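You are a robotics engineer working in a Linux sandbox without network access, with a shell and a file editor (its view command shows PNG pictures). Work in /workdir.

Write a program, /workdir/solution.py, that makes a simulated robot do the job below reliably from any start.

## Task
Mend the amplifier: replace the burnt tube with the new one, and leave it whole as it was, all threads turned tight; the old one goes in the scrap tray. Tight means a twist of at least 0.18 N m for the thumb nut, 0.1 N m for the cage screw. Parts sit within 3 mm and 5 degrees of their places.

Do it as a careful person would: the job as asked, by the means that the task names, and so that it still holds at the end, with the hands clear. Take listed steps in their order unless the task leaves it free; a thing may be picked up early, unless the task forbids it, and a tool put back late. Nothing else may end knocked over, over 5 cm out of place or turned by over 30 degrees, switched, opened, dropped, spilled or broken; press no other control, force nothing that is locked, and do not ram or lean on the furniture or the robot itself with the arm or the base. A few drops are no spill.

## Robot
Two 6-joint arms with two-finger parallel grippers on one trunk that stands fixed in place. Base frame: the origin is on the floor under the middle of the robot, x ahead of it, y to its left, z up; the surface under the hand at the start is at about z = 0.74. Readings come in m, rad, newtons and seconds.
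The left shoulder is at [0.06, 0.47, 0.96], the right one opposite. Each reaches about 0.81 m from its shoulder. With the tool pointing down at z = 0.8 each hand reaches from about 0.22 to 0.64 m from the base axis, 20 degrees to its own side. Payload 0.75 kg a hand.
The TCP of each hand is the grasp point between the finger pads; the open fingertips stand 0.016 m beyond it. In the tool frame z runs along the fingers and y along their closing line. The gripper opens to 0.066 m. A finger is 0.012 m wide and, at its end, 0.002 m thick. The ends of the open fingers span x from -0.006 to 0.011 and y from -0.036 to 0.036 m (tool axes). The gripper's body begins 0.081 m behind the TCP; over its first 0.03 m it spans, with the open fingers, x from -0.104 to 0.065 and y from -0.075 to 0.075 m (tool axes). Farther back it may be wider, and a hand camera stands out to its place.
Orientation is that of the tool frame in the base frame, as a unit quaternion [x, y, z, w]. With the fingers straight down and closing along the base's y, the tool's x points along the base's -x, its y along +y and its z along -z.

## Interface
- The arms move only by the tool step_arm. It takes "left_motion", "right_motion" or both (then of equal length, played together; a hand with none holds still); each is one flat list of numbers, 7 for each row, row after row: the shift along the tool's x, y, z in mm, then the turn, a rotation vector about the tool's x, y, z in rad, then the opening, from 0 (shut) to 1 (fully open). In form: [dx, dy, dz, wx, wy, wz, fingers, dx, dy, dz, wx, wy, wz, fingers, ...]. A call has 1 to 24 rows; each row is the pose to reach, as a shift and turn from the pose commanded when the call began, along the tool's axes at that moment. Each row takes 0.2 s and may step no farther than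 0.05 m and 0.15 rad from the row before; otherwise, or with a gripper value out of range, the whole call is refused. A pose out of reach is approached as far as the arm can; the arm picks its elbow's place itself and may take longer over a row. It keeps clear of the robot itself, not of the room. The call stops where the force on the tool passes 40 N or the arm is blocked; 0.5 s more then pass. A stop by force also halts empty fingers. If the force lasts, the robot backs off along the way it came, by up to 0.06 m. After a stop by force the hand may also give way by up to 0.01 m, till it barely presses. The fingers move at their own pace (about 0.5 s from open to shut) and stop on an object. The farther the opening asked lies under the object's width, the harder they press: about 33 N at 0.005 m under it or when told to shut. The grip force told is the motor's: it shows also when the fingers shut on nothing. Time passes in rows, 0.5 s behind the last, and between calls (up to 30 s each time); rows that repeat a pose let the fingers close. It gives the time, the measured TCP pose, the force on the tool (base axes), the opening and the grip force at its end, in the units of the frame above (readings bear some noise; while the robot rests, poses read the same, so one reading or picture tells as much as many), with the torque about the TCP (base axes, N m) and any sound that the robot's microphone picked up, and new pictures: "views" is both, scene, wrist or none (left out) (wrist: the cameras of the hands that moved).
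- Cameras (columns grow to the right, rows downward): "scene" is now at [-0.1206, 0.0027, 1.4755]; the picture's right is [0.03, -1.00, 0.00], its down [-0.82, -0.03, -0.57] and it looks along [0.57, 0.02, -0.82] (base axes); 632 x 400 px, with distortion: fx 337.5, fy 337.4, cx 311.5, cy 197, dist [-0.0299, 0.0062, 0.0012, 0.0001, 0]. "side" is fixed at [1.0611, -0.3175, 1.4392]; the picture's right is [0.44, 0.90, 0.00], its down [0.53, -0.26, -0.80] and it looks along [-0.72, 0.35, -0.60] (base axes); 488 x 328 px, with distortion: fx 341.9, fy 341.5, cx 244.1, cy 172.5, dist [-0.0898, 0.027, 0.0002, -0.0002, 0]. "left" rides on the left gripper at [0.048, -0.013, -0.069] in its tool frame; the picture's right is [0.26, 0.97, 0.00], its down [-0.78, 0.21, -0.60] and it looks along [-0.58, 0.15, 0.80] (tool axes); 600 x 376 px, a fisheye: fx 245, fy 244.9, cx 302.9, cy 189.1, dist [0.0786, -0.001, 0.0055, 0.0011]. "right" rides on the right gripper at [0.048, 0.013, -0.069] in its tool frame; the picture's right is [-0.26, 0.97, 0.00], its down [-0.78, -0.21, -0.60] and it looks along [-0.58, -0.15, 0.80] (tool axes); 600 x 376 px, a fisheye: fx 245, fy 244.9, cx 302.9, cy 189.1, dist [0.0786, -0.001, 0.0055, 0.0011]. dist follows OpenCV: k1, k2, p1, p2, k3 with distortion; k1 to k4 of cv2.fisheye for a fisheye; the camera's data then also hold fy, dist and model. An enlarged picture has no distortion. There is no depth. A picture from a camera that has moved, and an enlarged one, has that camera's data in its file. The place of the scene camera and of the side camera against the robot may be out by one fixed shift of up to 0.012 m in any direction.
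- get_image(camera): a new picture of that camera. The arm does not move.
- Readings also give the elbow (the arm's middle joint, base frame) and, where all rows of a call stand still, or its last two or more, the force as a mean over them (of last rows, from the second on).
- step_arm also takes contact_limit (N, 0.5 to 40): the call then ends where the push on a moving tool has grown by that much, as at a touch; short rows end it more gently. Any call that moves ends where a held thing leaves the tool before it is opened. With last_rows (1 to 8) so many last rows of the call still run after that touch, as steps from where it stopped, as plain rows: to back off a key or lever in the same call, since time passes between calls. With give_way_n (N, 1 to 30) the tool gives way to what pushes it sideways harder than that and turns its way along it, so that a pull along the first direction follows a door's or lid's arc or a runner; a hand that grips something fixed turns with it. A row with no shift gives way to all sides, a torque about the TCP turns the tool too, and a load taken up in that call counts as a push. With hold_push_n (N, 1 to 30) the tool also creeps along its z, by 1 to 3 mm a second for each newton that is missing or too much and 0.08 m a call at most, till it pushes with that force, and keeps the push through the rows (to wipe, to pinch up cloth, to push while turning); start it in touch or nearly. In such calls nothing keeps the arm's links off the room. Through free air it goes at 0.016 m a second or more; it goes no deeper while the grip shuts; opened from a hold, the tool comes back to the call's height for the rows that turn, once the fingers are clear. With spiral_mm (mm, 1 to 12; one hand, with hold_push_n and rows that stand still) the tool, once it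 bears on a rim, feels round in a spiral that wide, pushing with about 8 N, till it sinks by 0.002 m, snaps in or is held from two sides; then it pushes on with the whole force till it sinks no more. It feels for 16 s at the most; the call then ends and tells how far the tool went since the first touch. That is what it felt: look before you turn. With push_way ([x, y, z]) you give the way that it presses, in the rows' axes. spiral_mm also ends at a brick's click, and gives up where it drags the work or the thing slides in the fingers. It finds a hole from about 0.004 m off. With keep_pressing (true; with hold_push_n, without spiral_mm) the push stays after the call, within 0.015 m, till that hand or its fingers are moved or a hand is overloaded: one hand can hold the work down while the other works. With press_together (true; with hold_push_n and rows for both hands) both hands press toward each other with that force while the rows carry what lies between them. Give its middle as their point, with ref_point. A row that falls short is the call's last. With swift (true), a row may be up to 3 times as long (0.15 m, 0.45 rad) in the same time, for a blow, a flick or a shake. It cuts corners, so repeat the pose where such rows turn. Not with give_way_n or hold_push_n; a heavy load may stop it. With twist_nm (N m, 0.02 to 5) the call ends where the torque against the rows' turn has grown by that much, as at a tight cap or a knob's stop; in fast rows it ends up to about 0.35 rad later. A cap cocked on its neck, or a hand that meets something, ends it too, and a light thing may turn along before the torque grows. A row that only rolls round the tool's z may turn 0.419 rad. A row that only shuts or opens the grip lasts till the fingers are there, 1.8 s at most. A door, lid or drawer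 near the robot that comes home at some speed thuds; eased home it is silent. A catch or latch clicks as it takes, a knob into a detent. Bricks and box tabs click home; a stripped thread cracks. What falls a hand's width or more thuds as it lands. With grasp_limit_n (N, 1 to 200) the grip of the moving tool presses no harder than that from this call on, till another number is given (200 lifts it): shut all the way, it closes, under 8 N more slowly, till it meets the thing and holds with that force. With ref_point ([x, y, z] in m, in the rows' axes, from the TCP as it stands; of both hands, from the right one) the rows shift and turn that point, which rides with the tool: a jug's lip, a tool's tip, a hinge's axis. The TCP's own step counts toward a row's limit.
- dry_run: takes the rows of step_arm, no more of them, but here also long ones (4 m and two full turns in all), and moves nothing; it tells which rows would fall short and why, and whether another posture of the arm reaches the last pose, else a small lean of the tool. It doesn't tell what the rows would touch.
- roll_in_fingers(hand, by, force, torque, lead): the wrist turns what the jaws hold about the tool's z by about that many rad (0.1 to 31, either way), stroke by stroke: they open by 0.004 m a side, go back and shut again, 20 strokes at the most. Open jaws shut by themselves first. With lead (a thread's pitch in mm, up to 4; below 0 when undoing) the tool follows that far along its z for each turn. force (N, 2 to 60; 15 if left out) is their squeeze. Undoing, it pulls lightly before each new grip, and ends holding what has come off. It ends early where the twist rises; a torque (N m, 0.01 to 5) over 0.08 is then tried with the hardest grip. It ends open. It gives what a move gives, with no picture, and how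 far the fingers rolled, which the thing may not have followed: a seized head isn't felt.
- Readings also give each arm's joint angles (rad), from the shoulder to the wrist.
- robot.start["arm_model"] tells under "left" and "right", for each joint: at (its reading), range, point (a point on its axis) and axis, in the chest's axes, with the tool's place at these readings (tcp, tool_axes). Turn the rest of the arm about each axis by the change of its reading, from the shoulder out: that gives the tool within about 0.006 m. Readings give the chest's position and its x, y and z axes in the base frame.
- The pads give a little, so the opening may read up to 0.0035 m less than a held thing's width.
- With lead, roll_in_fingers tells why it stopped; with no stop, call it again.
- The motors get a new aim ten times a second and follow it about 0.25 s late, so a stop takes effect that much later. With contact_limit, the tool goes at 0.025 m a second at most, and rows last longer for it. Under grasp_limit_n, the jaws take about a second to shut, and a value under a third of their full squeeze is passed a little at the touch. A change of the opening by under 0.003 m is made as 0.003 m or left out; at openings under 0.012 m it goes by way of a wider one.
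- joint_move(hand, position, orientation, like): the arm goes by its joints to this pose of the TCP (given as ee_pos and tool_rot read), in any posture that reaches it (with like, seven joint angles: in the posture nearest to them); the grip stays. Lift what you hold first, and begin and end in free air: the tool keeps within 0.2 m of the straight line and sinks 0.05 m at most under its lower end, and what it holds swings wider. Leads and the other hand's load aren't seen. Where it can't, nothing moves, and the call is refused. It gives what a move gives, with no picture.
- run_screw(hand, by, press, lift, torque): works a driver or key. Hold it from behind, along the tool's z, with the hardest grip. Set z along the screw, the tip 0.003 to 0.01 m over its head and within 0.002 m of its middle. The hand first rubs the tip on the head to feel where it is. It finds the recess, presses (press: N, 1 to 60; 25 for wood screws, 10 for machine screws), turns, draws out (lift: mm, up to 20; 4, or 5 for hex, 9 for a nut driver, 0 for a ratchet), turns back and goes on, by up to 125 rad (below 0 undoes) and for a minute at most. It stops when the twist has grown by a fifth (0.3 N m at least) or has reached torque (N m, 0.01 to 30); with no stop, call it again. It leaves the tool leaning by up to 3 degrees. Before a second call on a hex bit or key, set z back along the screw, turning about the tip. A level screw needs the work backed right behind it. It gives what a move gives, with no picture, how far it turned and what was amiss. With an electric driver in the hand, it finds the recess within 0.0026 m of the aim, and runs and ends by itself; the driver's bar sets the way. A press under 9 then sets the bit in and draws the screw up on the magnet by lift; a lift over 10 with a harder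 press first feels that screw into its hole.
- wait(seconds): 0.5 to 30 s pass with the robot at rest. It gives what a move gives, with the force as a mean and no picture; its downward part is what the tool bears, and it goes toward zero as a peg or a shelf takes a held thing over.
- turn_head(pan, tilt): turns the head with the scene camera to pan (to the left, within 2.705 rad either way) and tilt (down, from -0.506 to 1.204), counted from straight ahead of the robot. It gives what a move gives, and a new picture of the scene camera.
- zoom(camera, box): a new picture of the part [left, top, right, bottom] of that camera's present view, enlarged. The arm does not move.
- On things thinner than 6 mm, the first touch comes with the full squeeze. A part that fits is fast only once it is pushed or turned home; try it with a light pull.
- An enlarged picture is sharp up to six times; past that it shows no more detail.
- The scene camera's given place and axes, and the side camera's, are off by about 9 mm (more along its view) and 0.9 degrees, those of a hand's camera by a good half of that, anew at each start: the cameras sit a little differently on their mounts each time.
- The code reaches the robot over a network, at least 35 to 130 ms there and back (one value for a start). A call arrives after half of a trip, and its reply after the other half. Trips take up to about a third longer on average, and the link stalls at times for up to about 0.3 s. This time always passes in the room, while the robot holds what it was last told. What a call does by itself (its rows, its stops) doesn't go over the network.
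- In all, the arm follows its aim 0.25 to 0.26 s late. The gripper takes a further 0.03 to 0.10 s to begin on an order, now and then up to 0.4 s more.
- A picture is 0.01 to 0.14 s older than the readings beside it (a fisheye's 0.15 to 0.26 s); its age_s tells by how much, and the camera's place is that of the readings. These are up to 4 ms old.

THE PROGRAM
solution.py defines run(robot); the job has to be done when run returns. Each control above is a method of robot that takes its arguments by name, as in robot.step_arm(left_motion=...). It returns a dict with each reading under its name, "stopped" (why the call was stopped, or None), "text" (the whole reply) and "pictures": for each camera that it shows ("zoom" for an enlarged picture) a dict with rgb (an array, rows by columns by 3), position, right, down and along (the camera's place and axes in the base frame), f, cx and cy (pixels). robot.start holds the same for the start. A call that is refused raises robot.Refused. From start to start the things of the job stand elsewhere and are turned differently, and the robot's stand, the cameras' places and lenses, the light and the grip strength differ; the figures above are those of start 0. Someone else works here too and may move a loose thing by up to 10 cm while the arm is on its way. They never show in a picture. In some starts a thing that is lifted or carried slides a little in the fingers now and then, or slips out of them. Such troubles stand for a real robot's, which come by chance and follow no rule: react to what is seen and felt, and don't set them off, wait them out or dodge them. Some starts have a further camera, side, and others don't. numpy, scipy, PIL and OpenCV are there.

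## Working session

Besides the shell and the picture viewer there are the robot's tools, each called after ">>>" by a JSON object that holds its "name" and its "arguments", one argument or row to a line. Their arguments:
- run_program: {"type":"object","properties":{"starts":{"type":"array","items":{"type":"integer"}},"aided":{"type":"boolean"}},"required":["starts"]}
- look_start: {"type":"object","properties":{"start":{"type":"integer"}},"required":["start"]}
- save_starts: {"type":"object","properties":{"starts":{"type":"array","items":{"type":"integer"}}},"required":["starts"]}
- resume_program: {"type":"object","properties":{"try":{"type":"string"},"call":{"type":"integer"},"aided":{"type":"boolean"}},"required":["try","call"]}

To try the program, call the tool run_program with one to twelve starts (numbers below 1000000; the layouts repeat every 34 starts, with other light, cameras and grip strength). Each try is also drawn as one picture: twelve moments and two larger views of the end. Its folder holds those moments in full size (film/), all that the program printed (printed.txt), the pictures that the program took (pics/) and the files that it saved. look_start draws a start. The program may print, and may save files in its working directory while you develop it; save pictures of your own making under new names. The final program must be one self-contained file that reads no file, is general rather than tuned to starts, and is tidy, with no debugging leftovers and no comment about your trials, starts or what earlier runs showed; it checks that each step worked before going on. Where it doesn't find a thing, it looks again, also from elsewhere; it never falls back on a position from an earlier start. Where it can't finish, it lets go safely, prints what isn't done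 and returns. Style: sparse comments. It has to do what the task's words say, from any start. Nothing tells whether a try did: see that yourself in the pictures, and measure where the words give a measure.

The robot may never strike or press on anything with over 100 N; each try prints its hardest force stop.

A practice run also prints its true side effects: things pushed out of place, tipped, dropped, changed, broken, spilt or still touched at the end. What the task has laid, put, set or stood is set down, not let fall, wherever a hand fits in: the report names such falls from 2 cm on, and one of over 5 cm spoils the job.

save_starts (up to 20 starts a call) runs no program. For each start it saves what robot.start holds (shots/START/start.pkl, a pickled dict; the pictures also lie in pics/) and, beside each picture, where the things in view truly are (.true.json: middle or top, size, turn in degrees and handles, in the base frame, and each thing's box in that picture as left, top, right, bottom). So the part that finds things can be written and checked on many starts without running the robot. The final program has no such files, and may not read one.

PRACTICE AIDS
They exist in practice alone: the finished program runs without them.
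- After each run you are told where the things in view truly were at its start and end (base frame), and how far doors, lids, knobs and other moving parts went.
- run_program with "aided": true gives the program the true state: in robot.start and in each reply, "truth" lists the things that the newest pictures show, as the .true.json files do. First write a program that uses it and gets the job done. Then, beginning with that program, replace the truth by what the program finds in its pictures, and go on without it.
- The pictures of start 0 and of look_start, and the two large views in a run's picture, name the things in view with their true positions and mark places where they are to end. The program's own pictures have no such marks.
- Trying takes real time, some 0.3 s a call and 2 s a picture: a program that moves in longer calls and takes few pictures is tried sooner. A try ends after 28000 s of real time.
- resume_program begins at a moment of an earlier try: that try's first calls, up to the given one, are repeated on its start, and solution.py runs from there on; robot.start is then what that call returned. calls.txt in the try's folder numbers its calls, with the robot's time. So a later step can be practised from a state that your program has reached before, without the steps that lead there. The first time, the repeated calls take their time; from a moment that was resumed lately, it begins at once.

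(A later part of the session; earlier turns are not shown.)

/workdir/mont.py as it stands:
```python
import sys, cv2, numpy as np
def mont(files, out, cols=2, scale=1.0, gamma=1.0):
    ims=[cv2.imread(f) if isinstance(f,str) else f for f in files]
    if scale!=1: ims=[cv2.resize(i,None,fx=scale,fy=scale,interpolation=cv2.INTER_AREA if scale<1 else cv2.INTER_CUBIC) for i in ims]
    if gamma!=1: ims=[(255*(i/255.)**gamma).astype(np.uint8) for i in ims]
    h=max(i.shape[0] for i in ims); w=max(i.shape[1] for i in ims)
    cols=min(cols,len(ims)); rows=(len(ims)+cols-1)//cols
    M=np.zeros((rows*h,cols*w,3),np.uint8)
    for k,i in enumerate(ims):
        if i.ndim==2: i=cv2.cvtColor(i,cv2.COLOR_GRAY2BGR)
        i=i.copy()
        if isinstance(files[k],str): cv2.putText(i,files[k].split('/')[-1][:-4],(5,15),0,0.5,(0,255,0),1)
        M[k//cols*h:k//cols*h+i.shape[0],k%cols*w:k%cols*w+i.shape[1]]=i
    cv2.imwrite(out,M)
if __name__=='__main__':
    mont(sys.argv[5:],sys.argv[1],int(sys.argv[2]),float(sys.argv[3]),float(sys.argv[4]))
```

View /workdir/v/a.png

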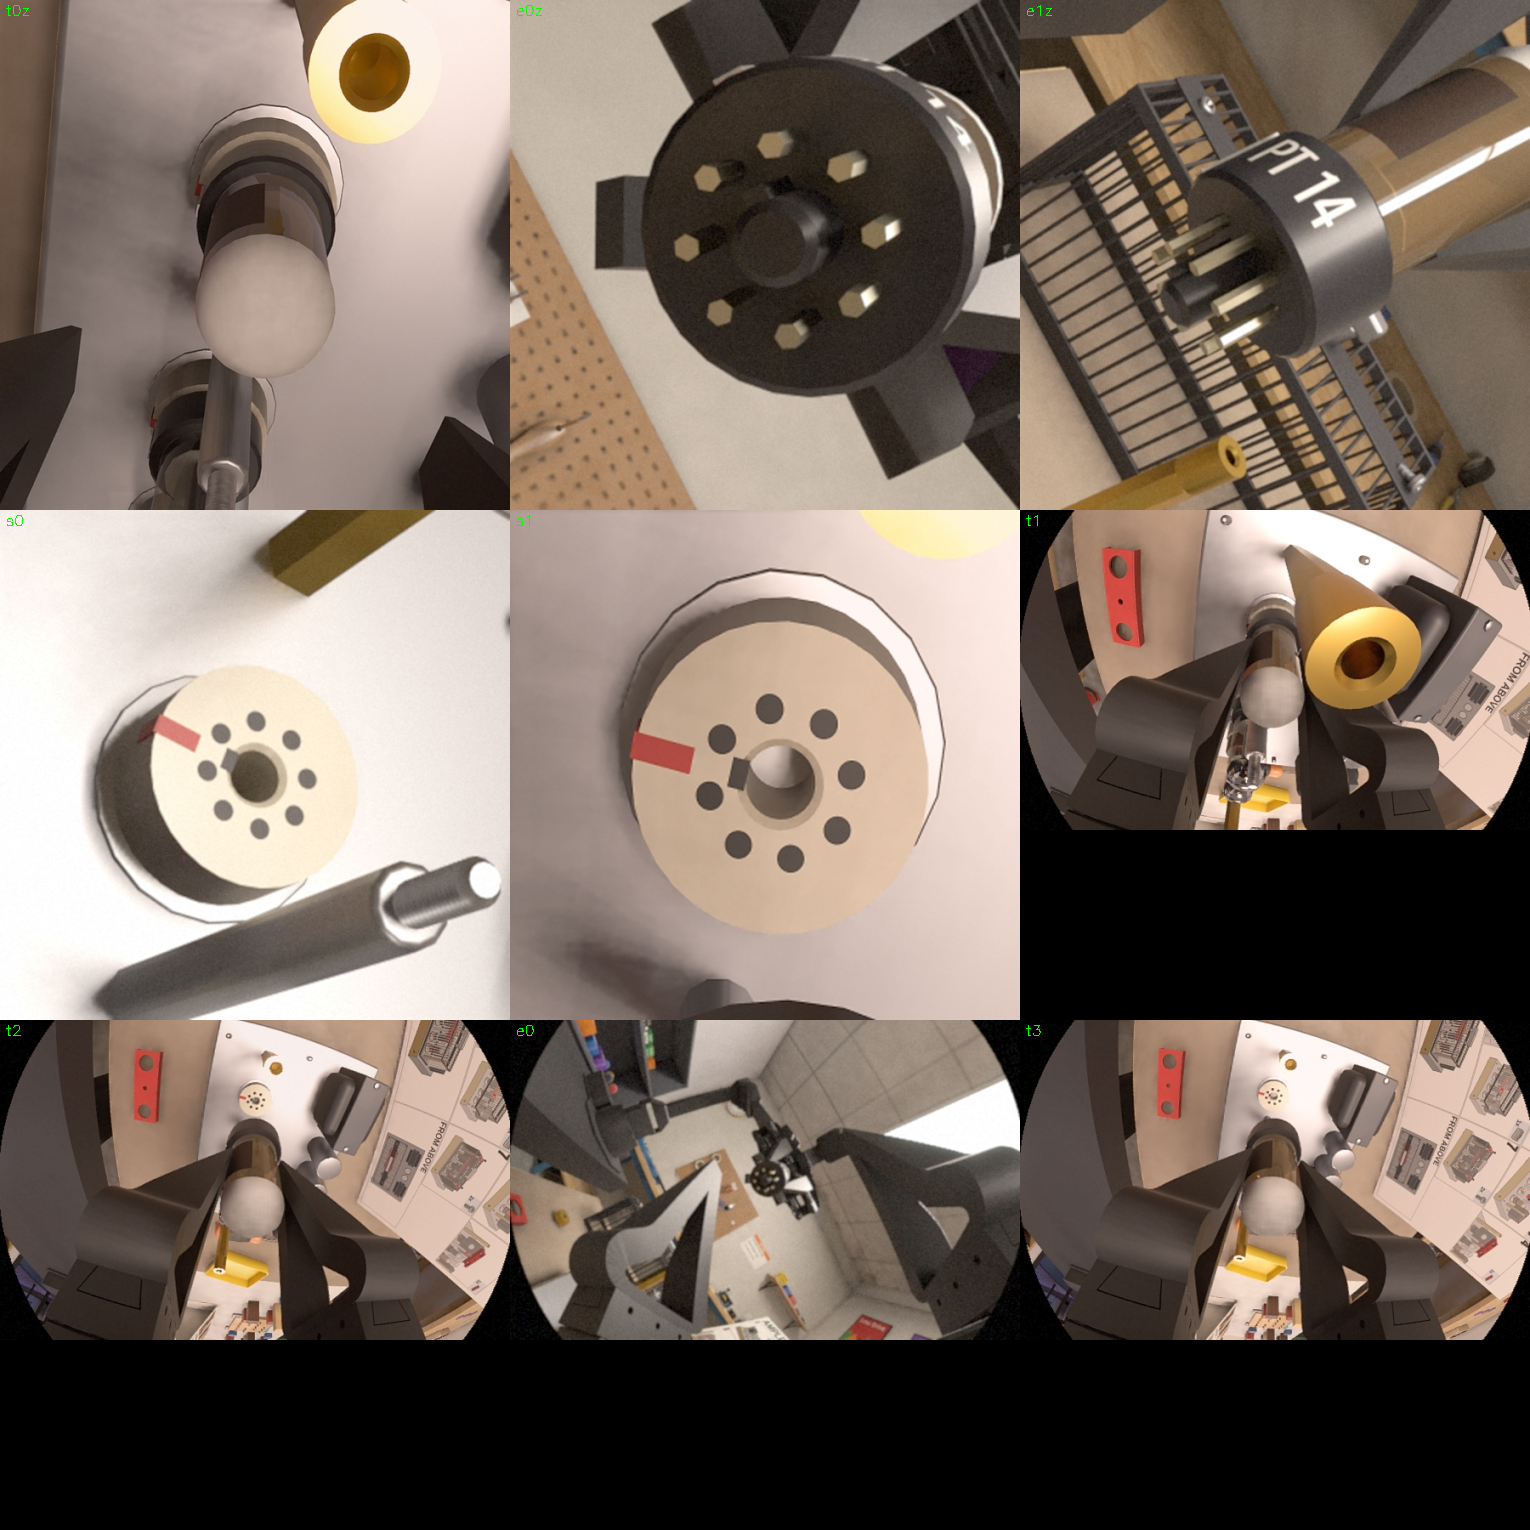

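```bash
cd /workdir; ls; wc -l src/*.py dev/*.py; cat src/a_geom.py
```

```text
__pycache__
dev
mont.py
pics
runs
shots
solution.py
src
start0
v
  182 src/a_geom.py
  286 src/b_arm.py
   76 src/c_calib.py
   15 dev/aimchk.py
   35 dev/ba.py
  102 dev/base.py
   35 dev/design.py
   83 dev/env.py
   26 dev/fit.py
   18 dev/fric.py
   17 dev/fric2.py
   24 dev/lag.py
   13 dev/lay.py
   23 dev/m1.py
    8 dev/p1.py
   43 dev/sfm.py
    7 dev/t_cal.py
  993 total
"""Swap the burnt tube of a caged amplifier with two light arms and their cameras."""
import cv2
import numpy as np
from scipy import ndimage
from scipy.optimize import least_squares
from scipy.spatial.transform import Rotation

MM = 0.001
X, Y, Z = np.eye(3)
DOWN = np.diag([-1.0, 1.0, -1.0])


class Trouble(Exception):
    """A step that cannot be finished."""


# ---------------------------------------------------------------- geometry

def rot(v):
    return cv2.Rodrigues(np.asarray(v, float))[0]


def rotvec(R):
    return Rotation.from_matrix(R).as_rotvec()


def frame(R=np.eye(3), p=(0, 0, 0)):
    M = np.eye(4)
    M[:3, :3], M[:3, 3] = R, p
    return M


def shift(x, y, z):
    return frame(p=(x, y, z))


def inv(M):
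    return frame(M[:3, :3].T, -M[:3, :3].T @ M[:3, 3])


def apply(M, points):
    return np.asarray(points, float) @ M[:3, :3].T + M[:3, 3]


def unit(v):
    v = np.asarray(v, float)
    return v / (np.linalg.norm(v, axis=-1, keepdims=True) + 1e-12)


def norm(v):
    return np.linalg.norm(v, axis=-1)


def wrap(angle, period=2 * np.pi):
    return (angle + period / 2) % period - period / 2


def square_up(R):
    u, _, vt = np.linalg.svd(R)
    return u @ vt


def moved(M, step):
    return frame(M[:3, :3], M[:3, 3] + step)


def nudged(M, twist):
    """M shifted by twist[:3] and turned about its own origin by twist[3:], in base axes."""
    return frame(rot(twist[3:]) @ M[:3, :3], M[:3, 3] + twist[:3])


def gap(A, B):
    """The twist that takes A to B."""
    return np.r_[B[:3, 3] - A[:3, 3], rotvec(B[:3, :3] @ A[:3, :3].T)]


def about(point, turn):
    R = rot(turn)
    return frame(R, point - R @ point)


def swing(a, b):
    """The shortest rotation vector that takes direction a to direction b."""
    a, b = unit(a), unit(b)
    c = np.cross(a, b)
    return unit(c) * np.arctan2(norm(c), a @ b)


def heading(v):
    return np.arctan2(v[1], v[0])


def level(angle):
    return np.array([np.cos(angle), np.sin(angle), 0.0])


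def flat_pose(x, y, z, yaw):
    return frame(rot(Z * yaw), (x, y, z))


def down(yaw=0.0, lean=(0, 0, 0)):
    return rot(lean) @ rot(Z * yaw) @ DOWN


def meet(origins, directions):
    """The point nearest to a set of rays."""
    A = np.eye(3) - directions[:, :, None] * directions[:, None, :]
    return np.linalg.solve(A.sum(0) + 1e-9 * np.eye(3), np.einsum('nij,nj->i', A, origins))


# ---------------------------------------------------------------- pictures

class View:
    """A picture with its lens; the owner turns the told camera pose into the true one."""

    def __init__(self, picture, owner=None, joints=None):
        self.rgb = picture['rgb']
        self.size = np.array(self.rgb.shape[1::-1])
        self.focal = np.array([picture['f'], picture.get('fy', picture['f'])])
        self.centre = np.array([picture['cx'], picture['cy']])
        self.model, self.dist = picture.get('model'), picture.get('dist')
        axes = np.array([picture['right'], picture['down'], picture['along']]).T
        self.told = frame(square_up(axes), picture['position'])
        self.owner, self.joints = owner, joints
        self.grey = cv2.cvtColor(self.rgb, cv2.COLOR_RGB2GRAY).astype(np.float32)
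        self.cache = {}
        self.update()

    def update(self):
        self.pose = self.owner.camera_pose(self) if self.owner else self.told
        self.eye = self.pose[:3, 3]

    def lens(self, P):
        k = self.dist
        if self.model == 'fisheye':
            r = np.hypot(P[..., 0], P[..., 1]) + 1e-12
            t = np.arctan2(r, P[..., 2])
            xy = P[..., :2] * (t * np.polyval([*k[::-1], 1], t * t) / r)[..., None]
        else:
            xy = P[..., :2] / np.maximum(P[..., 2:], 1e-4)
            if self.model == 'radial':
                x, y = xy[..., 0], xy[..., 1]
                r2 = np.minimum(x * x + y * y, 2.5)
                s = 1 + r2 * (k[0] + r2 * (k[1] + r2 * k[4]))
                xy = np.stack([x * s + 2 * k[2] * x * y + k[3] * (r2 + 2 * x * x),
                               y * s + k[2] * (r2 + 2 * y * y) + 2 * k[3] * x * y], -1)
        return xy * self.focal + self.centre

    def bearings(self, uv):
        uv = np.asarray(uv, float)
        xy = (uv - self.centre) / self.focal
        if self.model == 'fisheye':
            t = np.linspace(0, 1.7, 600)
            t = np.interp(norm(xy), t * np.polyval([*self.dist[::-1], 1], t * t), t)[..., None]
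            return np.concatenate([unit(xy) * np.sin(t), np.cos(t)], -1)
        P = np.concatenate([xy, np.ones_like(xy[..., :1])], -1)
        for _ in range(8 if self.model else 0):
            P[..., :2] += (uv - self.lens(P)) / self.focal
        return unit(P)

    def project(self, points):
        return self.lens((np.asarray(points, float) - self.eye) @ self.pose[:3, :3])

    def rays(self, uv):
        return self.bearings(uv) @ self.pose[:3, :3].T

    def on_plane(self, uv, z):
        d = self.rays(uv)
        return self.eye + d * ((z - self.eye[2]) / d[..., 2:])

    def inside(self, uv, margin=2):
        ok = np.all((uv >= margin) & (uv <= self.size - 1 - margin), axis=-1)
        if self.model == 'fisheye':
            ok &= norm(uv - self.centre) < 0.49 * self.size[0] - margin
        return ok

    def sample(self, image, uv):
        flat = np.asarray(uv, np.float32).reshape(-1, 2)
        count = len(flat)
        flat = np.concatenate([flat, np.zeros((-count % 512 + 512, 2), np.float32)]).reshape(-1, 512, 2)
        out = cv2.remap(image, flat, None, cv2.INTER_LINEAR, borderMode=cv2.BORDER_REPLICATE)
        return out.reshape(-1, *image.shape[2:])[:count].reshape(*np.shape(uv)[:-1], *image.shape[2:])
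```

```bash
cd /workdir; cat src/b_arm.py
```

```text
# ---------------------------------------------------------------- arms

JOINTS = [0, 1, 3, 4, 5, 6]
OPEN = 0.066
TIP = 0.0162
BAND = np.array([2.2, 15.5, 6.5, 2.0, 3.0, 2.5]) * MM       # half the dead band of each joint, rad
STIFFNESS = np.array([52.0, 125.0, 220.0, 20.0, 55.0, 10.0])  # N m per rad


class Chain:
    """Kinematics of one arm."""

    def __init__(self, start, side):
        model = start['arm_model'][side]
        chest = frame(np.array(start['chest axes']).T, start['chest position'])
        self.zero = np.array(model['at'])[JOINTS]
        self.points = apply(chest, np.array(model['point'])[JOINTS])
        self.axes = unit(np.array(model['axis'])[JOINTS] @ chest[:3, :3].T)
        self.tool = chest @ frame(square_up(np.array(model['tool_axes']).T), model['tcp'])
        self.low, self.high = np.array(model['range'])[JOINTS].T
        upper, fore = self.points[2] - self.points[1], self.points[4] - self.points[2]
        self.straight = self.zero[2] - swing(upper, fore) @ self.axes[2]

    def links(self, q):
        M, points, axes = np.eye(4), [], []
        for point, axis, turn in zip(self.points, self.axes, q - self.zero):
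            points.append(apply(M, point))
            axes.append(M[:3, :3] @ axis)
            M = M @ about(point, axis * turn)
        return M @ self.tool, np.array(points), np.array(axes)

    def forward(self, q):
        return self.links(q)[0]

    def jacobian(self, q):
        M, points, axes = self.links(q)
        return M, np.vstack([np.cross(axes, M[:3, 3] - points).T, axes.T])

    def solve(self, pose, q):
        q = np.array(q, float)
        for _ in range(40):
            M, J = self.jacobian(q)
            error = gap(M, pose)
            if np.abs(error).max() < 1e-6:
                return q
            step = np.linalg.solve(J.T @ J + 1e-6 * np.eye(6), J.T @ error)
            q += step / max(1, np.abs(step).max() / 0.3)
            q[2] = max(q[2], self.straight + 0.02)
        return None

    def guess(self, pose):
        """Joints for a pose, elbow up and wrist bent down; None if out of reach."""
        _, points, _ = self.links(self.zero)
        wrist = apply(pose, apply(inv(self.tool), points[4]))
        q = np.array([self.zero[0], 0.3, 1.2, 0.0, 1.4, 0.0])
        q[0] += wrap(heading(wrist - points[1]) - heading(points[4] - points[1])) * self.axes[0, 2]
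        M = self.forward(q)
        tilt = rot(swing(M[:3, 2], pose[:3, 2])) @ M[:3, :3]
        q[5] = rotvec(pose[:3, :3] @ tilt.T) @ pose[:3, 2] * np.sign(self.axes[5] @ self.tool[:3, 2])
        q = self.solve(pose, q)
        if q is not None:
            q[5] = wrap(q[5])
        return q

    def margin(self, q):
        if q is None:
            return -1.0
        return min((q - self.low).min(), (self.high - q).min(), q[2] - self.straight - 0.12, q[4] - 0.2)


class Arm:
    """One arm. Joint values are those that are read; poses are true ones."""

    def __init__(self, cell, side):
        self.cell, self.side = cell, side
        self.sign = 1 if side == 'left' else -1
        self.chain = Chain(cell.robot.start, side)
        self.errors = np.zeros(12)
        self.grip = 1.0
        self.load = np.zeros(3)
        self.read(cell.robot.start)
        self.aim = self.q.copy()
        self.lens = View(cell.robot.start['pictures'][side])
        self.eye = inv(self.chain.tool) @ self.lens.told

    def read(self, reply):
        get = lambda name: np.array(reply[f'{self.side}_{name}'], float)
        q = get('joint angles')[JOINTS]
        M, J = self.chain.jacobian(q)
        told = frame(Rotation.from_quat(get('tool_rot')).as_matrix(), get('ee_pos'))
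        weight = np.array([1 / 0.0001] * 3 + [1 / 0.0007] * 3)
        A = np.vstack([J * weight[:, None], np.eye(6) / 0.0008])
        self.q = q + np.linalg.lstsq(A, np.r_[gap(M, told) * weight, np.zeros(6)], rcond=None)[0]
        self.width, self.squeeze = float(get('gripper_width')), float(get('grip_force'))
        self.force, self.moment = get('ft_force'), get('moment')

    def pose_at(self, q):
        return self.chain.forward(q + self.errors[:6])

    @property
    def pose(self):
        return self.pose_at(self.q)

    @property
    def mount(self):
        return self.eye @ frame(rot(self.errors[9:]), self.errors[6:9])

    def camera_pose(self, view):
        correction = self.pose_at(view.joints) @ inv(self.chain.forward(view.joints))
        return correction @ view.told @ frame(rot(self.errors[9:]), self.errors[6:9])

    def joints_for(self, pose, near=None):
        q = self.chain.guess(pose) if near is None else self.chain.solve(pose, near + self.errors[:6])
        return None if q is None else q - self.errors[:6]

    def lean_for(self, point, depth=TIP, bend=0.28):
        """The least lean from upright with which the tool, at a depth along it, gets to a point."""
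        away = np.cross(-Z, unit((point - self.chain.points[1]) * [1, 1, 0]))
        low, high = -0.01, 1.0
        for lean in [0.0] + [None] * 9:
            lean = (low + high) / 2 if lean is None else lean
            q = self.joints_for(frame(down(0, away * lean), point) @ shift(0, 0, -depth))
            if q is not None and q[2] - self.chain.straight > bend:
                if lean == 0:
                    return away * 0
                high = lean
            else:
                low = lean
        return away * high

    def rolled(self, pose, roll):
        """The pose turned about its z so that the last joint stands at roll."""
        q = self.joints_for(pose)
        if q is None:
            raise Trouble(f'the {self.side} hand cannot reach {pose[:3, 3].round(3)}')
        return self.pose_at(np.r_[q[:5], roll])

    def roll(self, to, step=0.41, **options):
        turns = np.linspace(self.aim[5], to, int(np.ceil(abs(to - self.aim[5]) / step + 1e-9)) + 1)[1:]
        return self.cell.play({self: [np.r_[self.aim[:5], t] for t in turns]}, **options)

    def rows(self, aims, grips):
        back, out = inv(self.chain.forward(self.aim)), []
        for q, grip in zip(aims, np.broadcast_to(grips, len(aims))):
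            M = back @ self.chain.forward(q)
            out += [*(M[:3, 3] / MM), *rotvec(M[:3, :3]), grip]
        return [float(v) for v in out]

    def sag(self, q, load=None, point=(0, 0, 0)):
        """How far the aim lies off the joints at rest while the tool exerts a force."""
        M, points, axes = self.chain.links(q + self.errors[:6])
        hand = (points[4] + M[:3, 3]) / 2
        lever = lambda j, at: np.cross(at - points[j], -Z) @ axes[j]
        sag = -np.array([0, 0.033 * (lever(1, points[2]) + lever(1, hand)), 0.02 * lever(2, hand),
                         0.06 * lever(3, hand), 0.03 * lever(4, hand), 0])
        load = self.load if load is None else self.load + load
        return sag + np.cross(axes, apply(M, point) - points) @ load / STIFFNESS

    def led(self, path, load=None):
        """Aims that lead the joints along a path through their friction."""
        aims, last, lead = [], self.q, np.clip(self.aim - self.q - self.sag(self.q), -BAND, BAND)
        for q in path:
            lead = np.clip(lead + 4 * (q - last), -BAND, BAND)
            aims.append(q + self.sag(q, load) + lead)
            last = q
        return aims

    def correction(self, pose, point):
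        """The joint move toward a pose; the sticky shoulder stays out of small ones."""
        q = self.q.copy()
        free = np.ones(6, bool)
        for attempt in range(4):
            M, J = self.chain.jacobian(q + self.errors[:6])
            lever = M[:3, :3] @ point
            J[:3] += np.cross(J[3:].T, lever).T
            error = gap(M @ shift(*point), pose @ shift(*point))
            weight = np.array([1, 1, 1, 0.03, 0.03, 0.03])
            A = np.vstack([J[:, free] * weight[:, None], 0.004 * np.eye(free.sum())])
            q[free] += np.linalg.lstsq(A, np.r_[error * weight, np.zeros(free.sum())], rcond=None)[0]
            if attempt == 1 and abs(q[1] - self.q[1]) < 0.012:
                q[1], free[1] = self.q[1], False
        return q - self.q

    def steer(self, pose, point=np.zeros(3), **options):
        """One closed-loop step toward a pose."""
        move = self.correction(pose, point)
        sag = self.sag(self.q)
        lead = self.aim - self.q - sag
        way = np.sign(move) * (np.abs(move) > [0.0002, 0.001, 0.0003, 0.0004, 0.0004, 0.002])
        lead = np.where(way == 0, np.clip(lead, -np.array([9, 0.4, 0.7, 9, 9, 9]) * BAND, np.array([9, 0.4, 0.7, 9, 9, 9]) * BAND),
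                        way * np.maximum(way * lead, 0.6 * BAND))
        aim = self.q + sag + lead + move * (way != 0)
        return self.cell.play({self: self.between(self.aim, aim, 0.012, 0.06)}, **options)

    def miss(self, pose, point=np.zeros(3)):
        error = gap(self.pose @ shift(*point), pose @ shift(*point))
        return norm(error[:3]), norm(error[3:])

    def settle(self, pose, within=0.3 * MM, point=np.zeros(3), tries=10):
        for _ in range(tries):
            off, angle = self.miss(pose, point)
            if off < within and angle < 0.02:
                return True
            self.steer(pose, point)
        return self.miss(pose, point)[0] < 2 * within

    def route(self, pose, step=0.03, turn=0.12):
        q = self.joints_for(pose)
        if q is None or self.chain.margin(q) < 0:
            raise Trouble(f'the {self.side} hand cannot reach {pose[:3, 3].round(3)}')
        path = self.led(self.between(self.q, q, step, turn))
        return self.between(self.aim, path[0], 0.035, 0.13) + path[1:]

    def go(self, pose, step=0.03, **options):
        return self.cell.play({self: self.route(pose, step)}, **options)

    def set_grip(self, width, hold=0, **options):
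        self.grip = float(np.clip(width / OPEN, 0, 1))
        return self.cell.play({self: [self.aim]}, hold=hold, **options)

    def between(self, a, b, step=0.03, turn=0.12):
        """Joint values along the straight line from joints a to joints b."""
        A, B = self.chain.forward(a), self.chain.forward(b)
        count = max(norm(B[:3, 3] - A[:3, 3]) / step, np.abs(b - a).max() / turn, 1)
        while True:
            path, last = [], A
            for t in np.linspace(0, 1, int(np.ceil(count)) + 1)[1:]:
                q = a + (b - a) * t
                line = frame(self.chain.forward(q)[:3, :3], A[:3, 3] + (B[:3, 3] - A[:3, 3]) * t)
                exact = self.chain.solve(line, q)
                path.append(exact if self.chain.margin(exact) > 0 else q)
            poses = [A] + [self.chain.forward(q) for q in path]
            steps = np.array([gap(P, Q) for P, Q in zip(poses, poses[1:])])
            if norm(steps[:, :3]).max() < 0.04 and norm(steps[:, 3:]).max() < 0.135:
                return path
            count *= 1.25


class Cell:
    """The robot: both arms and the head camera."""

    def __init__(self, robot):
        self.robot = robot
        self.arms = self.left, self.right = Arm(self, 'left'), Arm(self, 'right')

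    def call(self, name, **arguments):
        reply = getattr(self.robot, name)(**arguments)
        if 'left_ee_pos' in reply:
            self.reply = reply
            for arm in self.arms:
                arm.read(reply)
        return reply

    def play(self, paths, hold=0, **options):
        """Send joint aims to one or both arms."""
        length = max(len(p) for p in paths.values()) + hold
        paths = {arm: list(p) + [p[-1]] * (length - len(p)) for arm, p in paths.items()}
        for i in range(0, length, 24):
            rows = {f'{arm.side}_motion': arm.rows(p[i:i + 24], arm.grip) for arm, p in paths.items()}
            reply = self.call('step_arm', **rows, **options)
            for arm, p in paths.items():
                arm.aim = p[i:i + 24][-1].copy()
        return reply

    def anchor(self, arm, q):
        """Give the arm an absolute aim, so that the aim is known again."""
        M = arm.chain.forward(q)
        self.call('joint_move', hand=arm.side, position=M[:3, 3].tolist(),
                  orientation=Rotation.from_matrix(M[:3, :3]).as_quat().tolist(), like=np.insert(q, 2, 0).tolist())
        arm.aim = q.copy()

    def look(self, arm):
        return View(self.call('get_image', camera=arm.side)['pictures'][arm.side], arm, arm.q.copy())

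    def zoom(self, arm, points, radius=0.0):
        """An enlarged picture that holds balls of a radius round the points."""
        lens = arm.lens
        eye = arm.pose @ arm.mount
        points = np.atleast_2d(points)[:, None] + radius * np.vstack([eye[:3, :2].T, -eye[:3, :2].T])
        uv = lens.lens(apply(inv(eye), points.reshape(-1, 3)))
        low, high = np.clip(uv.min(0), 0, lens.size - 30), np.clip(uv.max(0), 30, lens.size)
        high = np.maximum(high, low + 30)
        reply = self.call('zoom', camera=arm.side, box=[int(v) for v in (*low, *high)])
        return View(reply['pictures']['zoom'], arm, arm.q.copy())
```

```bash
cd /workdir; cat src/c_calib.py; cat dev/env.py; cat dev/lay.py
```

```text
# ---------------------------------------------------------------- self-calibration

# Left-hand poses (x, y, z, yaw, lean about x, lean about y); the right hand mirrors them.
CALIBRATION_POSES = [
    (0.43, 0.17, 1.07, 0.7, -0.3, 0.3), (0.27, 0.37, 1.09, 0.5, -0.7, -0.3), (0.45, 0.22, 1.10, 0.4, -0.6, 0.4),
    (0.27, 0.19, 1.06, -0.2, 0.2, -0.4), (0.34, 0.30, 1.06, -0.5, 0.0, 0.0), (0.23, 0.19, 1.09, -0.7, 0.2, -0.6),
    (0.43, 0.17, 1.07, -1.3, -0.4, 0.4), (0.47, 0.42, 1.07, -1.5, -0.5, -0.1), (0.46, 0.21, 1.16, -1.6, 0.3, -0.6),
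    (0.46, 0.22, 1.07, -1.8, -0.6, 0.4), (0.22, 0.26, 1.10, -2.0, -0.6, -0.6), (0.25, 0.19, 1.12, -2.3, 0.2, -0.6),
    (0.23, 0.40, 1.08, -2.4, 0.1, -0.6), (0.46, 0.33, 1.07, -2.6, -0.4, 0.4)]
ERROR_SPREAD = np.array([0.05] * 6 + [0.006] * 3 + [0.008] * 3)


def own_parts(views):
    """Mask of what stays put in a hand camera: the fingers and the dark rim."""
    stack = np.stack([v.grey / v.grey.mean() for v in views])
    still = (np.percentile(stack, 80, axis=0) < 0.85).astype(np.uint8)
    return cv2.dilate(cv2.morphologyEx(still, cv2.MORPH_OPEN, np.ones((3, 3))), np.ones((9, 9)))


def features(view, mask):
    big = cv2.resize(view.grey, None, fx=2, fy=2, interpolation=cv2.INTER_CUBIC)
    big = np.clip(big * 200 / np.percentile(big, 97), 0, 255).astype(np.uint8)
    sift = cv2.SIFT_create(1500, contrastThreshold=0.015, enable_precise_upscale=True)
    spots, marks = sift.detectAndCompute(big, 255 * (1 - cv2.resize(mask, None, fx=2, fy=2)))
    if marks is None:
        return np.zeros((0, 3)), np.zeros((0, 128), np.float32)
    uv = (np.array([s.pt for s in spots]) - 0.5) / 2
    return view.bearings(uv), np.sqrt(marks / marks.sum(1, keepdims=True))


def pair_up(views, found):
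    """Bearings of the same spots in pairs of views."""
    pairs = []
    for i, (rays_a, marks_a) in enumerate(found):
        for j, (rays_b, marks_b) in enumerate(found[:i]):
            if min(len(rays_a), len(rays_b)) < 20 or norm(views[i].eye - views[j].eye) < 0.04:
                continue
            likeness = marks_a @ marks_b.T
            best = likeness.argmax(1)
            top = np.partition(likeness, -2, axis=1)
            keep = (1 - top[:, -1] < 0.6 * (1 - top[:, -2])) & (likeness.argmax(0)[best] == np.arange(len(best)))
            a, b = rays_a[keep], rays_b[best[keep]]
            pairs += [np.c_[np.full(len(a), i), np.full(len(a), j), a, b]]
    pairs = np.concatenate(pairs)
    return pairs[:, 0].astype(int), pairs[:, 1].astype(int), pairs[:, 2:5], pairs[:, 5:]


def fit_errors(arms, views, pairs):
    """Joint and camera-mount errors that make matched rays meet."""
    i, j, a, b = pairs

    def misses(errors):
        for arm, e in zip(arms, errors.reshape(2, 12)):
            arm.errors = e.copy()
        poses = np.array([v.owner.camera_pose(v) for v in views])
        da = np.einsum('nij,nj->ni', poses[i, :3, :3], a)
        db = np.einsum('nij,nj->ni', poses[j, :3, :3], b)
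        base = unit(poses[j, :3, 3] - poses[i, :3, 3])
        na, nb = np.cross(base, da), np.cross(base, db)
        parallax = ((da - db) * base).sum(1)
        return (na * db).sum(1) / np.sqrt((na * na).sum(1) + (nb * nb).sum(1) + 1e-4), parallax

    errors, prior = np.zeros(24), np.tile(ERROR_SPREAD, 2) ** -2.0
    for scale in np.r_[np.geomspace(0.06, 0.002, 16), [0.002] * 4]:
        J = np.stack([misses(errors + 1e-5 * e)[0] for e in np.eye(24)], 1)
        miss, parallax = misses(errors)
        J = (J - miss[:, None]) / 1e-5
        weight = (parallax > -2 * scale) / (1 + (miss / scale) ** 2) ** 2 / scale ** 2 / 20
        H = J.T @ (J * weight[:, None]) + np.diag(prior)
        errors -= np.linalg.solve(H, J.T @ (weight * miss) + prior * errors)
    good = np.abs(misses(errors)[0]) < 0.003
    for view in views:
        view.update()
    return good, np.sqrt(np.diag(np.linalg.inv(H)))
import glob as _g, pickle, sys, time, os
for _f in sorted(_g.glob('/workdir/src/[a-y]_*.py')): exec(compile(open(_f).read(),_f,'exec'))
np.set_printoptions(precision=4,suppress=True,linewidth=170)
class Rec:
    def __init__(s,robot):
        s.robot=robot; s.log=[('start',{},robot.start)]; s.Refused=robot.Refused; s.start=robot.start
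    def __getattr__(s,name):
        def f(**kw):
            r=getattr(s.robot,name)(**kw); s.log.append((name,kw,r)); return r
        return f
    def save(s,fn='log.pkl'): pickle.dump(s.log,open(fn,'wb'))
def rundir(n): return _g.glob(f'/workdir/runs/{n:03d}_*')[0]
def load(n,name='log.pkl'): return pickle.load(open(rundir(n)+'/'+name,'rb'))
def truth(start):
    import json; out={}
    for f in _g.glob(f'/workdir/shots/{start%34}/pics/*.true.json'):
        for t in json.load(open(f))['things']:
            n=t['name']
            if n=='tube' and t['tilt']>10: n='new tube'
            out[n]=t
    return out
def start_no(): return int(os.getcwd().split('start')[-1].split('_')[0])
SHOTS={}
def keep(name,v):
    SHOTS[name]=dict(rgb=v.rgb,focal=v.focal,centre=v.centre,model=v.model,dist=v.dist,pose=v.pose.copy(),tool=v.owner.pose if hasattr(v.owner,'pose') else None); 
    os.makedirs('s',exist_ok=True); cv2.imwrite(f's/{name}.png',v.rgb[...,::-1]); return v
def shot(d):
    p=dict(rgb=d['rgb'],f=d['focal'][0],fy=d['focal'][1],cx=d['centre'][0],cy=d['centre'][1],model=d['model'],dist=d['dist'],right=d['pose'][:3,0],down=d['pose'][:3,1],along=d['pose'][:3,2],position=d['pose'][:3,3])
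    v=View(p); v.tool=d['tool']; return v
def shots(n): return {k:shot(d) for k,d in load(n,'shots.pkl').items()}
def quick(robot,n=None,anchor=True):
    n=start_no() if n is None else n
    rb=Rec(robot); now=robot.start; resumed=now['clock']>0
    if resumed: rb.start=pickle.load(open(f'/workdir/shots/{n}/start.pkl','rb'))
    cell=Cell(rb); cell.reply=now
    for a,e in zip(cell.arms,pickle.load(open(f'/workdir/dev/cal/{n}.pkl','rb'))): a.errors=e; a.read(now); a.grip=min(1,a.width/OPEN) if a.squeeze<3 else 0
    for a in cell.arms:
        a.aim=a.q+a.sag(a.q)
        if anchor: cell.anchor(a,a.aim)
    return rb,cell
def roll(arm,q6,step=0.4,**o):
    a=arm.aim.copy(); n=int(np.ceil(abs(q6-a[5])/step)); path=[np.r_[a[:5],t] for t in np.linspace(a[5],q6,max(n,1)+1)[1:]]
    return arm.cell.play({arm:path},**o)
def done(rb): rb.save(); pickle.dump(SHOTS,open('shots.pkl','wb'))
def aim_at(arm,point,eye_dir,dist,roll=0):
    """tool pose with the camera looking at point from direction eye_dir, gripper body as high as possible"""
    z=-unit(eye_dir); best=None
    for a in np.arange(0,6.28,0.1):
        x=unit(np.cross(z,Z+1e-3*X)); x=rot(z*a)@x; C=frame(np.c_[x,np.cross(z,x),z],np.array(point)-z*dist); M=C@inv(arm.mount); m=arm.chain.margin(arm.joints_for(M))
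        if m>0.05 and (best is None or M[2,3]>best[0]): best=(M[2,3],M)
    return best[1]
def ortho(v,M,xr,yr,px=600,grid=None,gamma=0.7,label=''):
    """view on the xy-plane of frame M; ranges in mm; x to the right, y down"""
    s=px/max(xr[1]-xr[0],yr[1]-yr[0]); xs=xr[0]+np.arange(int((xr[1]-xr[0])*s))/s; ys=yr[0]+np.arange(int((yr[1]-yr[0])*s))/s
    P=np.stack([*np.meshgrid(xs,ys),np.zeros((len(ys),len(xs)))],-1)*MM
    uv=v.project(apply(M,P)).astype(np.float32); im=cv2.remap(v.rgb[...,::-1].copy(),uv,None,cv2.INTER_CUBIC); im=(255*(im/255.)**gamma).astype(np.uint8)
    if grid:
        o=im.copy()
        for x in np.arange(np.ceil(xr[0]/grid)*grid,xr[1],grid): i=int(round((x-xr[0])*s)); cv2.line(o,(i,0),(i,9999),(0,255,0),1); cv2.putText(im,f'{x:g}',(i+2,10),0,0.35,(0,255,255),1); cv2.putText(o,f'{x:g}',(i+2,10),0,0.35,(0,255,255),1)
        for y in np.arange(np.ceil(yr[0]/grid)*grid,yr[1],grid): i=int(round((y-yr[0])*s)); cv2.line(o,(0,i),(9999,i),(0,255,0),1); cv2.putText(im,f'{y:g}',(2,i-2),0,0.35,(0,255,255),1); cv2.putText(o,f'{y:g}',(2,i-2),0,0.35,(0,255,255),1)
        im=cv2.addWeighted(im,0.72,o,0.28,0)
    cv2.putText(im,label,(30,im.shape[0]-8),0,0.5,(255,255,0),1)
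    return im
sys.path.insert(0,'/workdir')
from mont import mont
def plane(p,x,y): return frame(np.c_[x,y,np.cross(x,y)],p)
def crop(v,c,r=40,px=480,gamma=0.6):
    im=v.rgb[...,::-1] if hasattr(v,'rgb') else v; s=px/(2*r)
    xs=c[0]-r+np.arange(px)/s; ys=c[1]-r+np.arange(px)/s
    o=cv2.remap(im.copy(),np.stack(np.meshgrid(xs,ys),-1).astype(np.float32),None,cv2.INTER_CUBIC); o=(255*(o/255.)**gamma).astype(np.uint8); g=10 if r<=60 else 50
    for x in np.arange(np.ceil(xs[0]/g)*g,xs[-1],g):
        i=int(round((x-xs[0])*s)); cv2.putText(o,f'{x:g}',(i+1,10),0,0.35,(0,255,255),1)
        for y in np.arange(np.ceil(ys[0]/g)*g,ys[-1],g):
            j=int(round((y-ys[0])*s)); cv2.circle(o,(i,j),1,(0,255,0),-1); cv2.putText(o,f'{y:g}',(0,j-1),0,0.35,(0,255,255),1)
    return o
def scene_zoom(cell,point,radius,name,cam='scene'):
    lens=View(cell.robot.start['pictures'][cam]); uv=lens.project(np.array(point)+radius*np.vstack([lens.pose[:3,:2].T,-lens.pose[:3,:2].T]))
    r=cell.call('zoom',camera=cam,box=[int(v) for v in (*uv.min(0),*uv.max(0))]); return keep(name,View(r['pictures']['zoom']))
def extra(r):
    return ' | '.join(l for l in r['text'].split('\n') if not l.startswith(('clock','left_','right_','chest','head','left joints','right joints')))
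def st(a,tag='',r=None):
    print(f'{tag:10s} t={a.cell.reply["clock"]:.0f} tip',(apply(a.pose,[0,0,0.0162])*1000).round(1),'tilt',np.degrees(a.pose[:2,2]).round(1),f'q6={a.q[5]:.2f} w={a.width*1000:.1f} sq={a.squeeze}',a.force,a.moment,(r['stopped'] or '') if r else '',extra(r) if r else '')
def tr(r,name): return [(t['centre'],t['yaw'],t['tilt']) for t in r.get('truth',[]) if t['name']==name]
exec(open('/workdir/dev/env.py').read())
ims=[]
for n in range(34):
    T=truth(n); s=pickle.load(open(f'shots/{n}/start.pkl','rb')); v=View(s['pictures']['scene'])
    M=frame(np.array([[0,-1,0],[-1,0,0],[0,0,-1.]]),[0,0,0.745])
    im=ortho(v,M,(-700,560),(-720,-130),px=500,gamma=0.7,label=str(n))
    k=500/1260; P=lambda p:(int((-p[1]*1000+700)*k),int((-p[0]*1000+720)*k))
    t=T.get('new tube')
    if t: cv2.circle(im,P(t['centre']),14,(0,255,0),1)
    ims.append(im)
    a=T['tube cage']; A=flat_pose(*a['centre'][:2],0,np.radians(a['yaw']))
    print(n,t and (t['centre'],t['yaw'],t['tilt'],(apply(inv(A),t['centre'])*1000).round()[:2]),'tray',T['scrap tray']['centre'][:2],T['scrap tray']['yaw'])
mont(ims[:18],'v/a.png',3); mont(ims[18:],'v/b.png',3)
```

```bash
cd /workdir; sed -i "s/'tray',T\['scrap tray'\]\['centre'\]\[:2\],T\['scrap tray'\]\['yaw'\])/'tray',T.get('scrap tray',{}).get('centre'),T.get('scrap tray',{}).get('yaw'),'amp',a['centre'][:2])/" dev/lay.py; rm -f v/a.png v/b.png; python dev/lay.py; ls v | head -30
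```

```text
0 ([0.317, -0.064, 0.755], 11.0, 94, array([174., -92.])) tray [0.47, -0.274, 0.756] -108.0 amp [0.409, 0.11]
1 ([0.321, -0.388, 0.755], -48.0, 94, array([348., -38.])) tray [0.442, -0.354, 0.756] -88.0 amp [0.359, -0.04]
2 ([0.358, -0.345, 0.755], 163.0, 94, array([355., -51.])) tray None None amp [0.409, 0.01]
3 ([0.235, -0.061, 0.755], 88.0, 94, array([ 121., -124.])) tray [0.466, -0.286, 0.756] -62.0 amp [0.359, 0.06]
4 ([0.339, 0.005, 0.755], 88.0, 94, array([  96., -116.])) tray [0.609, -0.059, 0.756] -55.0 amp [0.353, 0.155]
5 ([0.297, -0.267, 0.758], -8.0, 100, array([327., -62.])) tray [0.44, -0.265, 0.756] -108.0 amp [0.359, 0.06]
6 ([0.251, -0.329, 0.755], -104.0, 94, array([ 389., -108.])) tray [0.5, -0.272, 0.756] -104.0 amp [0.359, 0.06]
7 ([0.321, -0.457, 0.755], -41.0, 94, array([417., -38.])) tray [0.48, -0.35, 0.756] -93.0 amp [0.359, -0.04]
8 ([0.345, -0.164, 0.755], -1.0, 94, array([274., -64.])) tray [0.488, -0.255, 0.756] -84.0 amp [0.409, 0.11]
9 ([0.227, -0.098, 0.755], -34.0, 94, array([ 108., -182.])) tray None None amp [0.409, 0.01]
10 ([0.292, -0.389, 0.755], -19.0, 94, array([349., -67.])) tray [0.521, -0.415, 0.756] -70.0 amp [0.359, -0.04]
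11 ([0.284, -0.078, 0.755], 104.0, 94, array([  38., -125.])) tray [0.414, -0.411, 0.756] -58.0 amp [0.409, -0.04]
12 ([0.274, -0.127, 0.755], -114.0, 94, array([ 137., -135.])) tray [0.507, -0.362, 0.756] -111.0 amp [0.409, 0.01]
13 ([0.294, -0.343, 0.755], 71.0, 94, array([403., -65.])) tray [0.478, -0.328, 0.756] -68.0 amp [0.359, 0.06]
14 ([0.388, -0.091, 0.755], 53.0, 94, array([151., -71.])) tray [0.575, -0.272, 0.756] -108.0 amp [0.459, 0.06]
15 None tray None None amp [0.459, 0.11]
16 ([0.358, -0.355, 0.755], -57.0, 94, array([415.,  -1.])) tray [0.498, -0.292, 0.756] -91.0 amp [0.359, 0.06]
17 ([0.379, -0.359, 0.755], -6.0, 94, array([369., -30.])) tray [0.507, -0.367, 0.756] -100.0 amp [0.409, 0.01]
18 ([0.336, -0.348, 0.755], 165.0, 94, array([308., -23.])) tray [0.47, -0.396, 0.756] -77.0 amp [0.359, -0.04]
19 ([0.358, -0.361, 0.755], 5.0, 94, array([371., -51.])) tray [0.469, -0.36, 0.756] -92.0 amp [0.409, 0.01]
20 ([0.32, -0.17, 0.755], 139.0, 94, array([230., -39.])) tray [0.441, -0.322, 0.756] -108.0 amp [0.359, 0.06]
21 ([0.298, -0.224, 0.758], -5.0, 100, array([284., -61.])) tray [0.416, -0.297, 0.756] -94.0 amp [0.359, 0.06]
22 ([0.332, -0.195, 0.755], -90.0, 94, array([255., -27.])) tray [0.505, -0.319, 0.756] -118.0 amp [0.359, 0.06]
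23 ([0.296, -0.1, 0.755], -3.0, 94, array([ 110., -113.])) tray [0.498, -0.338, 0.756] -101.0 amp [0.409, 0.01]
24 ([0.326, -0.276, 0.755], -23.0, 94, array([336., -33.])) tray [0.48, -0.324, 0.756] -110.0 amp [0.359, 0.06]
25 ([0.256, 0.062, 0.755], -5.0, 94, array([  48., -153.])) tray [0.468, -0.228, 0.756] -128.0 amp [0.409, 0.11]
26 ([0.298, -0.247, 0.755], 58.0, 94, array([307., -61.])) tray [0.464, -0.303, 0.756] -104.0 amp [0.359, 0.06]
27 ([0.226, -0.018, 0.755], 40.0, 94, array([  78., -133.])) tray [0.405, -0.283, 0.756] 161.0 amp [0.359, 0.06]
28 ([0.306, -0.232, 0.755], -6.0, 94, array([292., -53.])) tray [0.453, -0.279, 0.756] -69.0 amp [0.359, 0.06]
29 ([0.295, -0.419, 0.755], -66.0, 94, array([379., -64.])) tray [0.456, -0.401, 0.756] -78.0 amp [0.359, -0.04]
30 ([0.302, -0.24, 0.755], -13.0, 94, array([300., -57.])) tray [0.526, -0.313, 0.756] -89.0 amp [0.359, 0.06]
31 ([0.385, -0.03, 0.755], -86.0, 94, array([ 153., -108.])) tray None None amp [0.353, 0.155]
32 ([0.282, -0.215, 0.756], 121.0, 94, array([275., -77.])) tray [0.523, -0.266, 0.756] -94.0 amp [0.359, 0.06]
33 ([0.348, -0.182, 0.755], 125.0, 94, array([292., -61.])) tray [0.534, -0.267, 0.756] -105.0 amp [0.409, 0.11]
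a.png
b.png
c.png
l0.png
sc0.png
sc12.png
sc18.png
sc24.png
sc30.png
sc6.png
```

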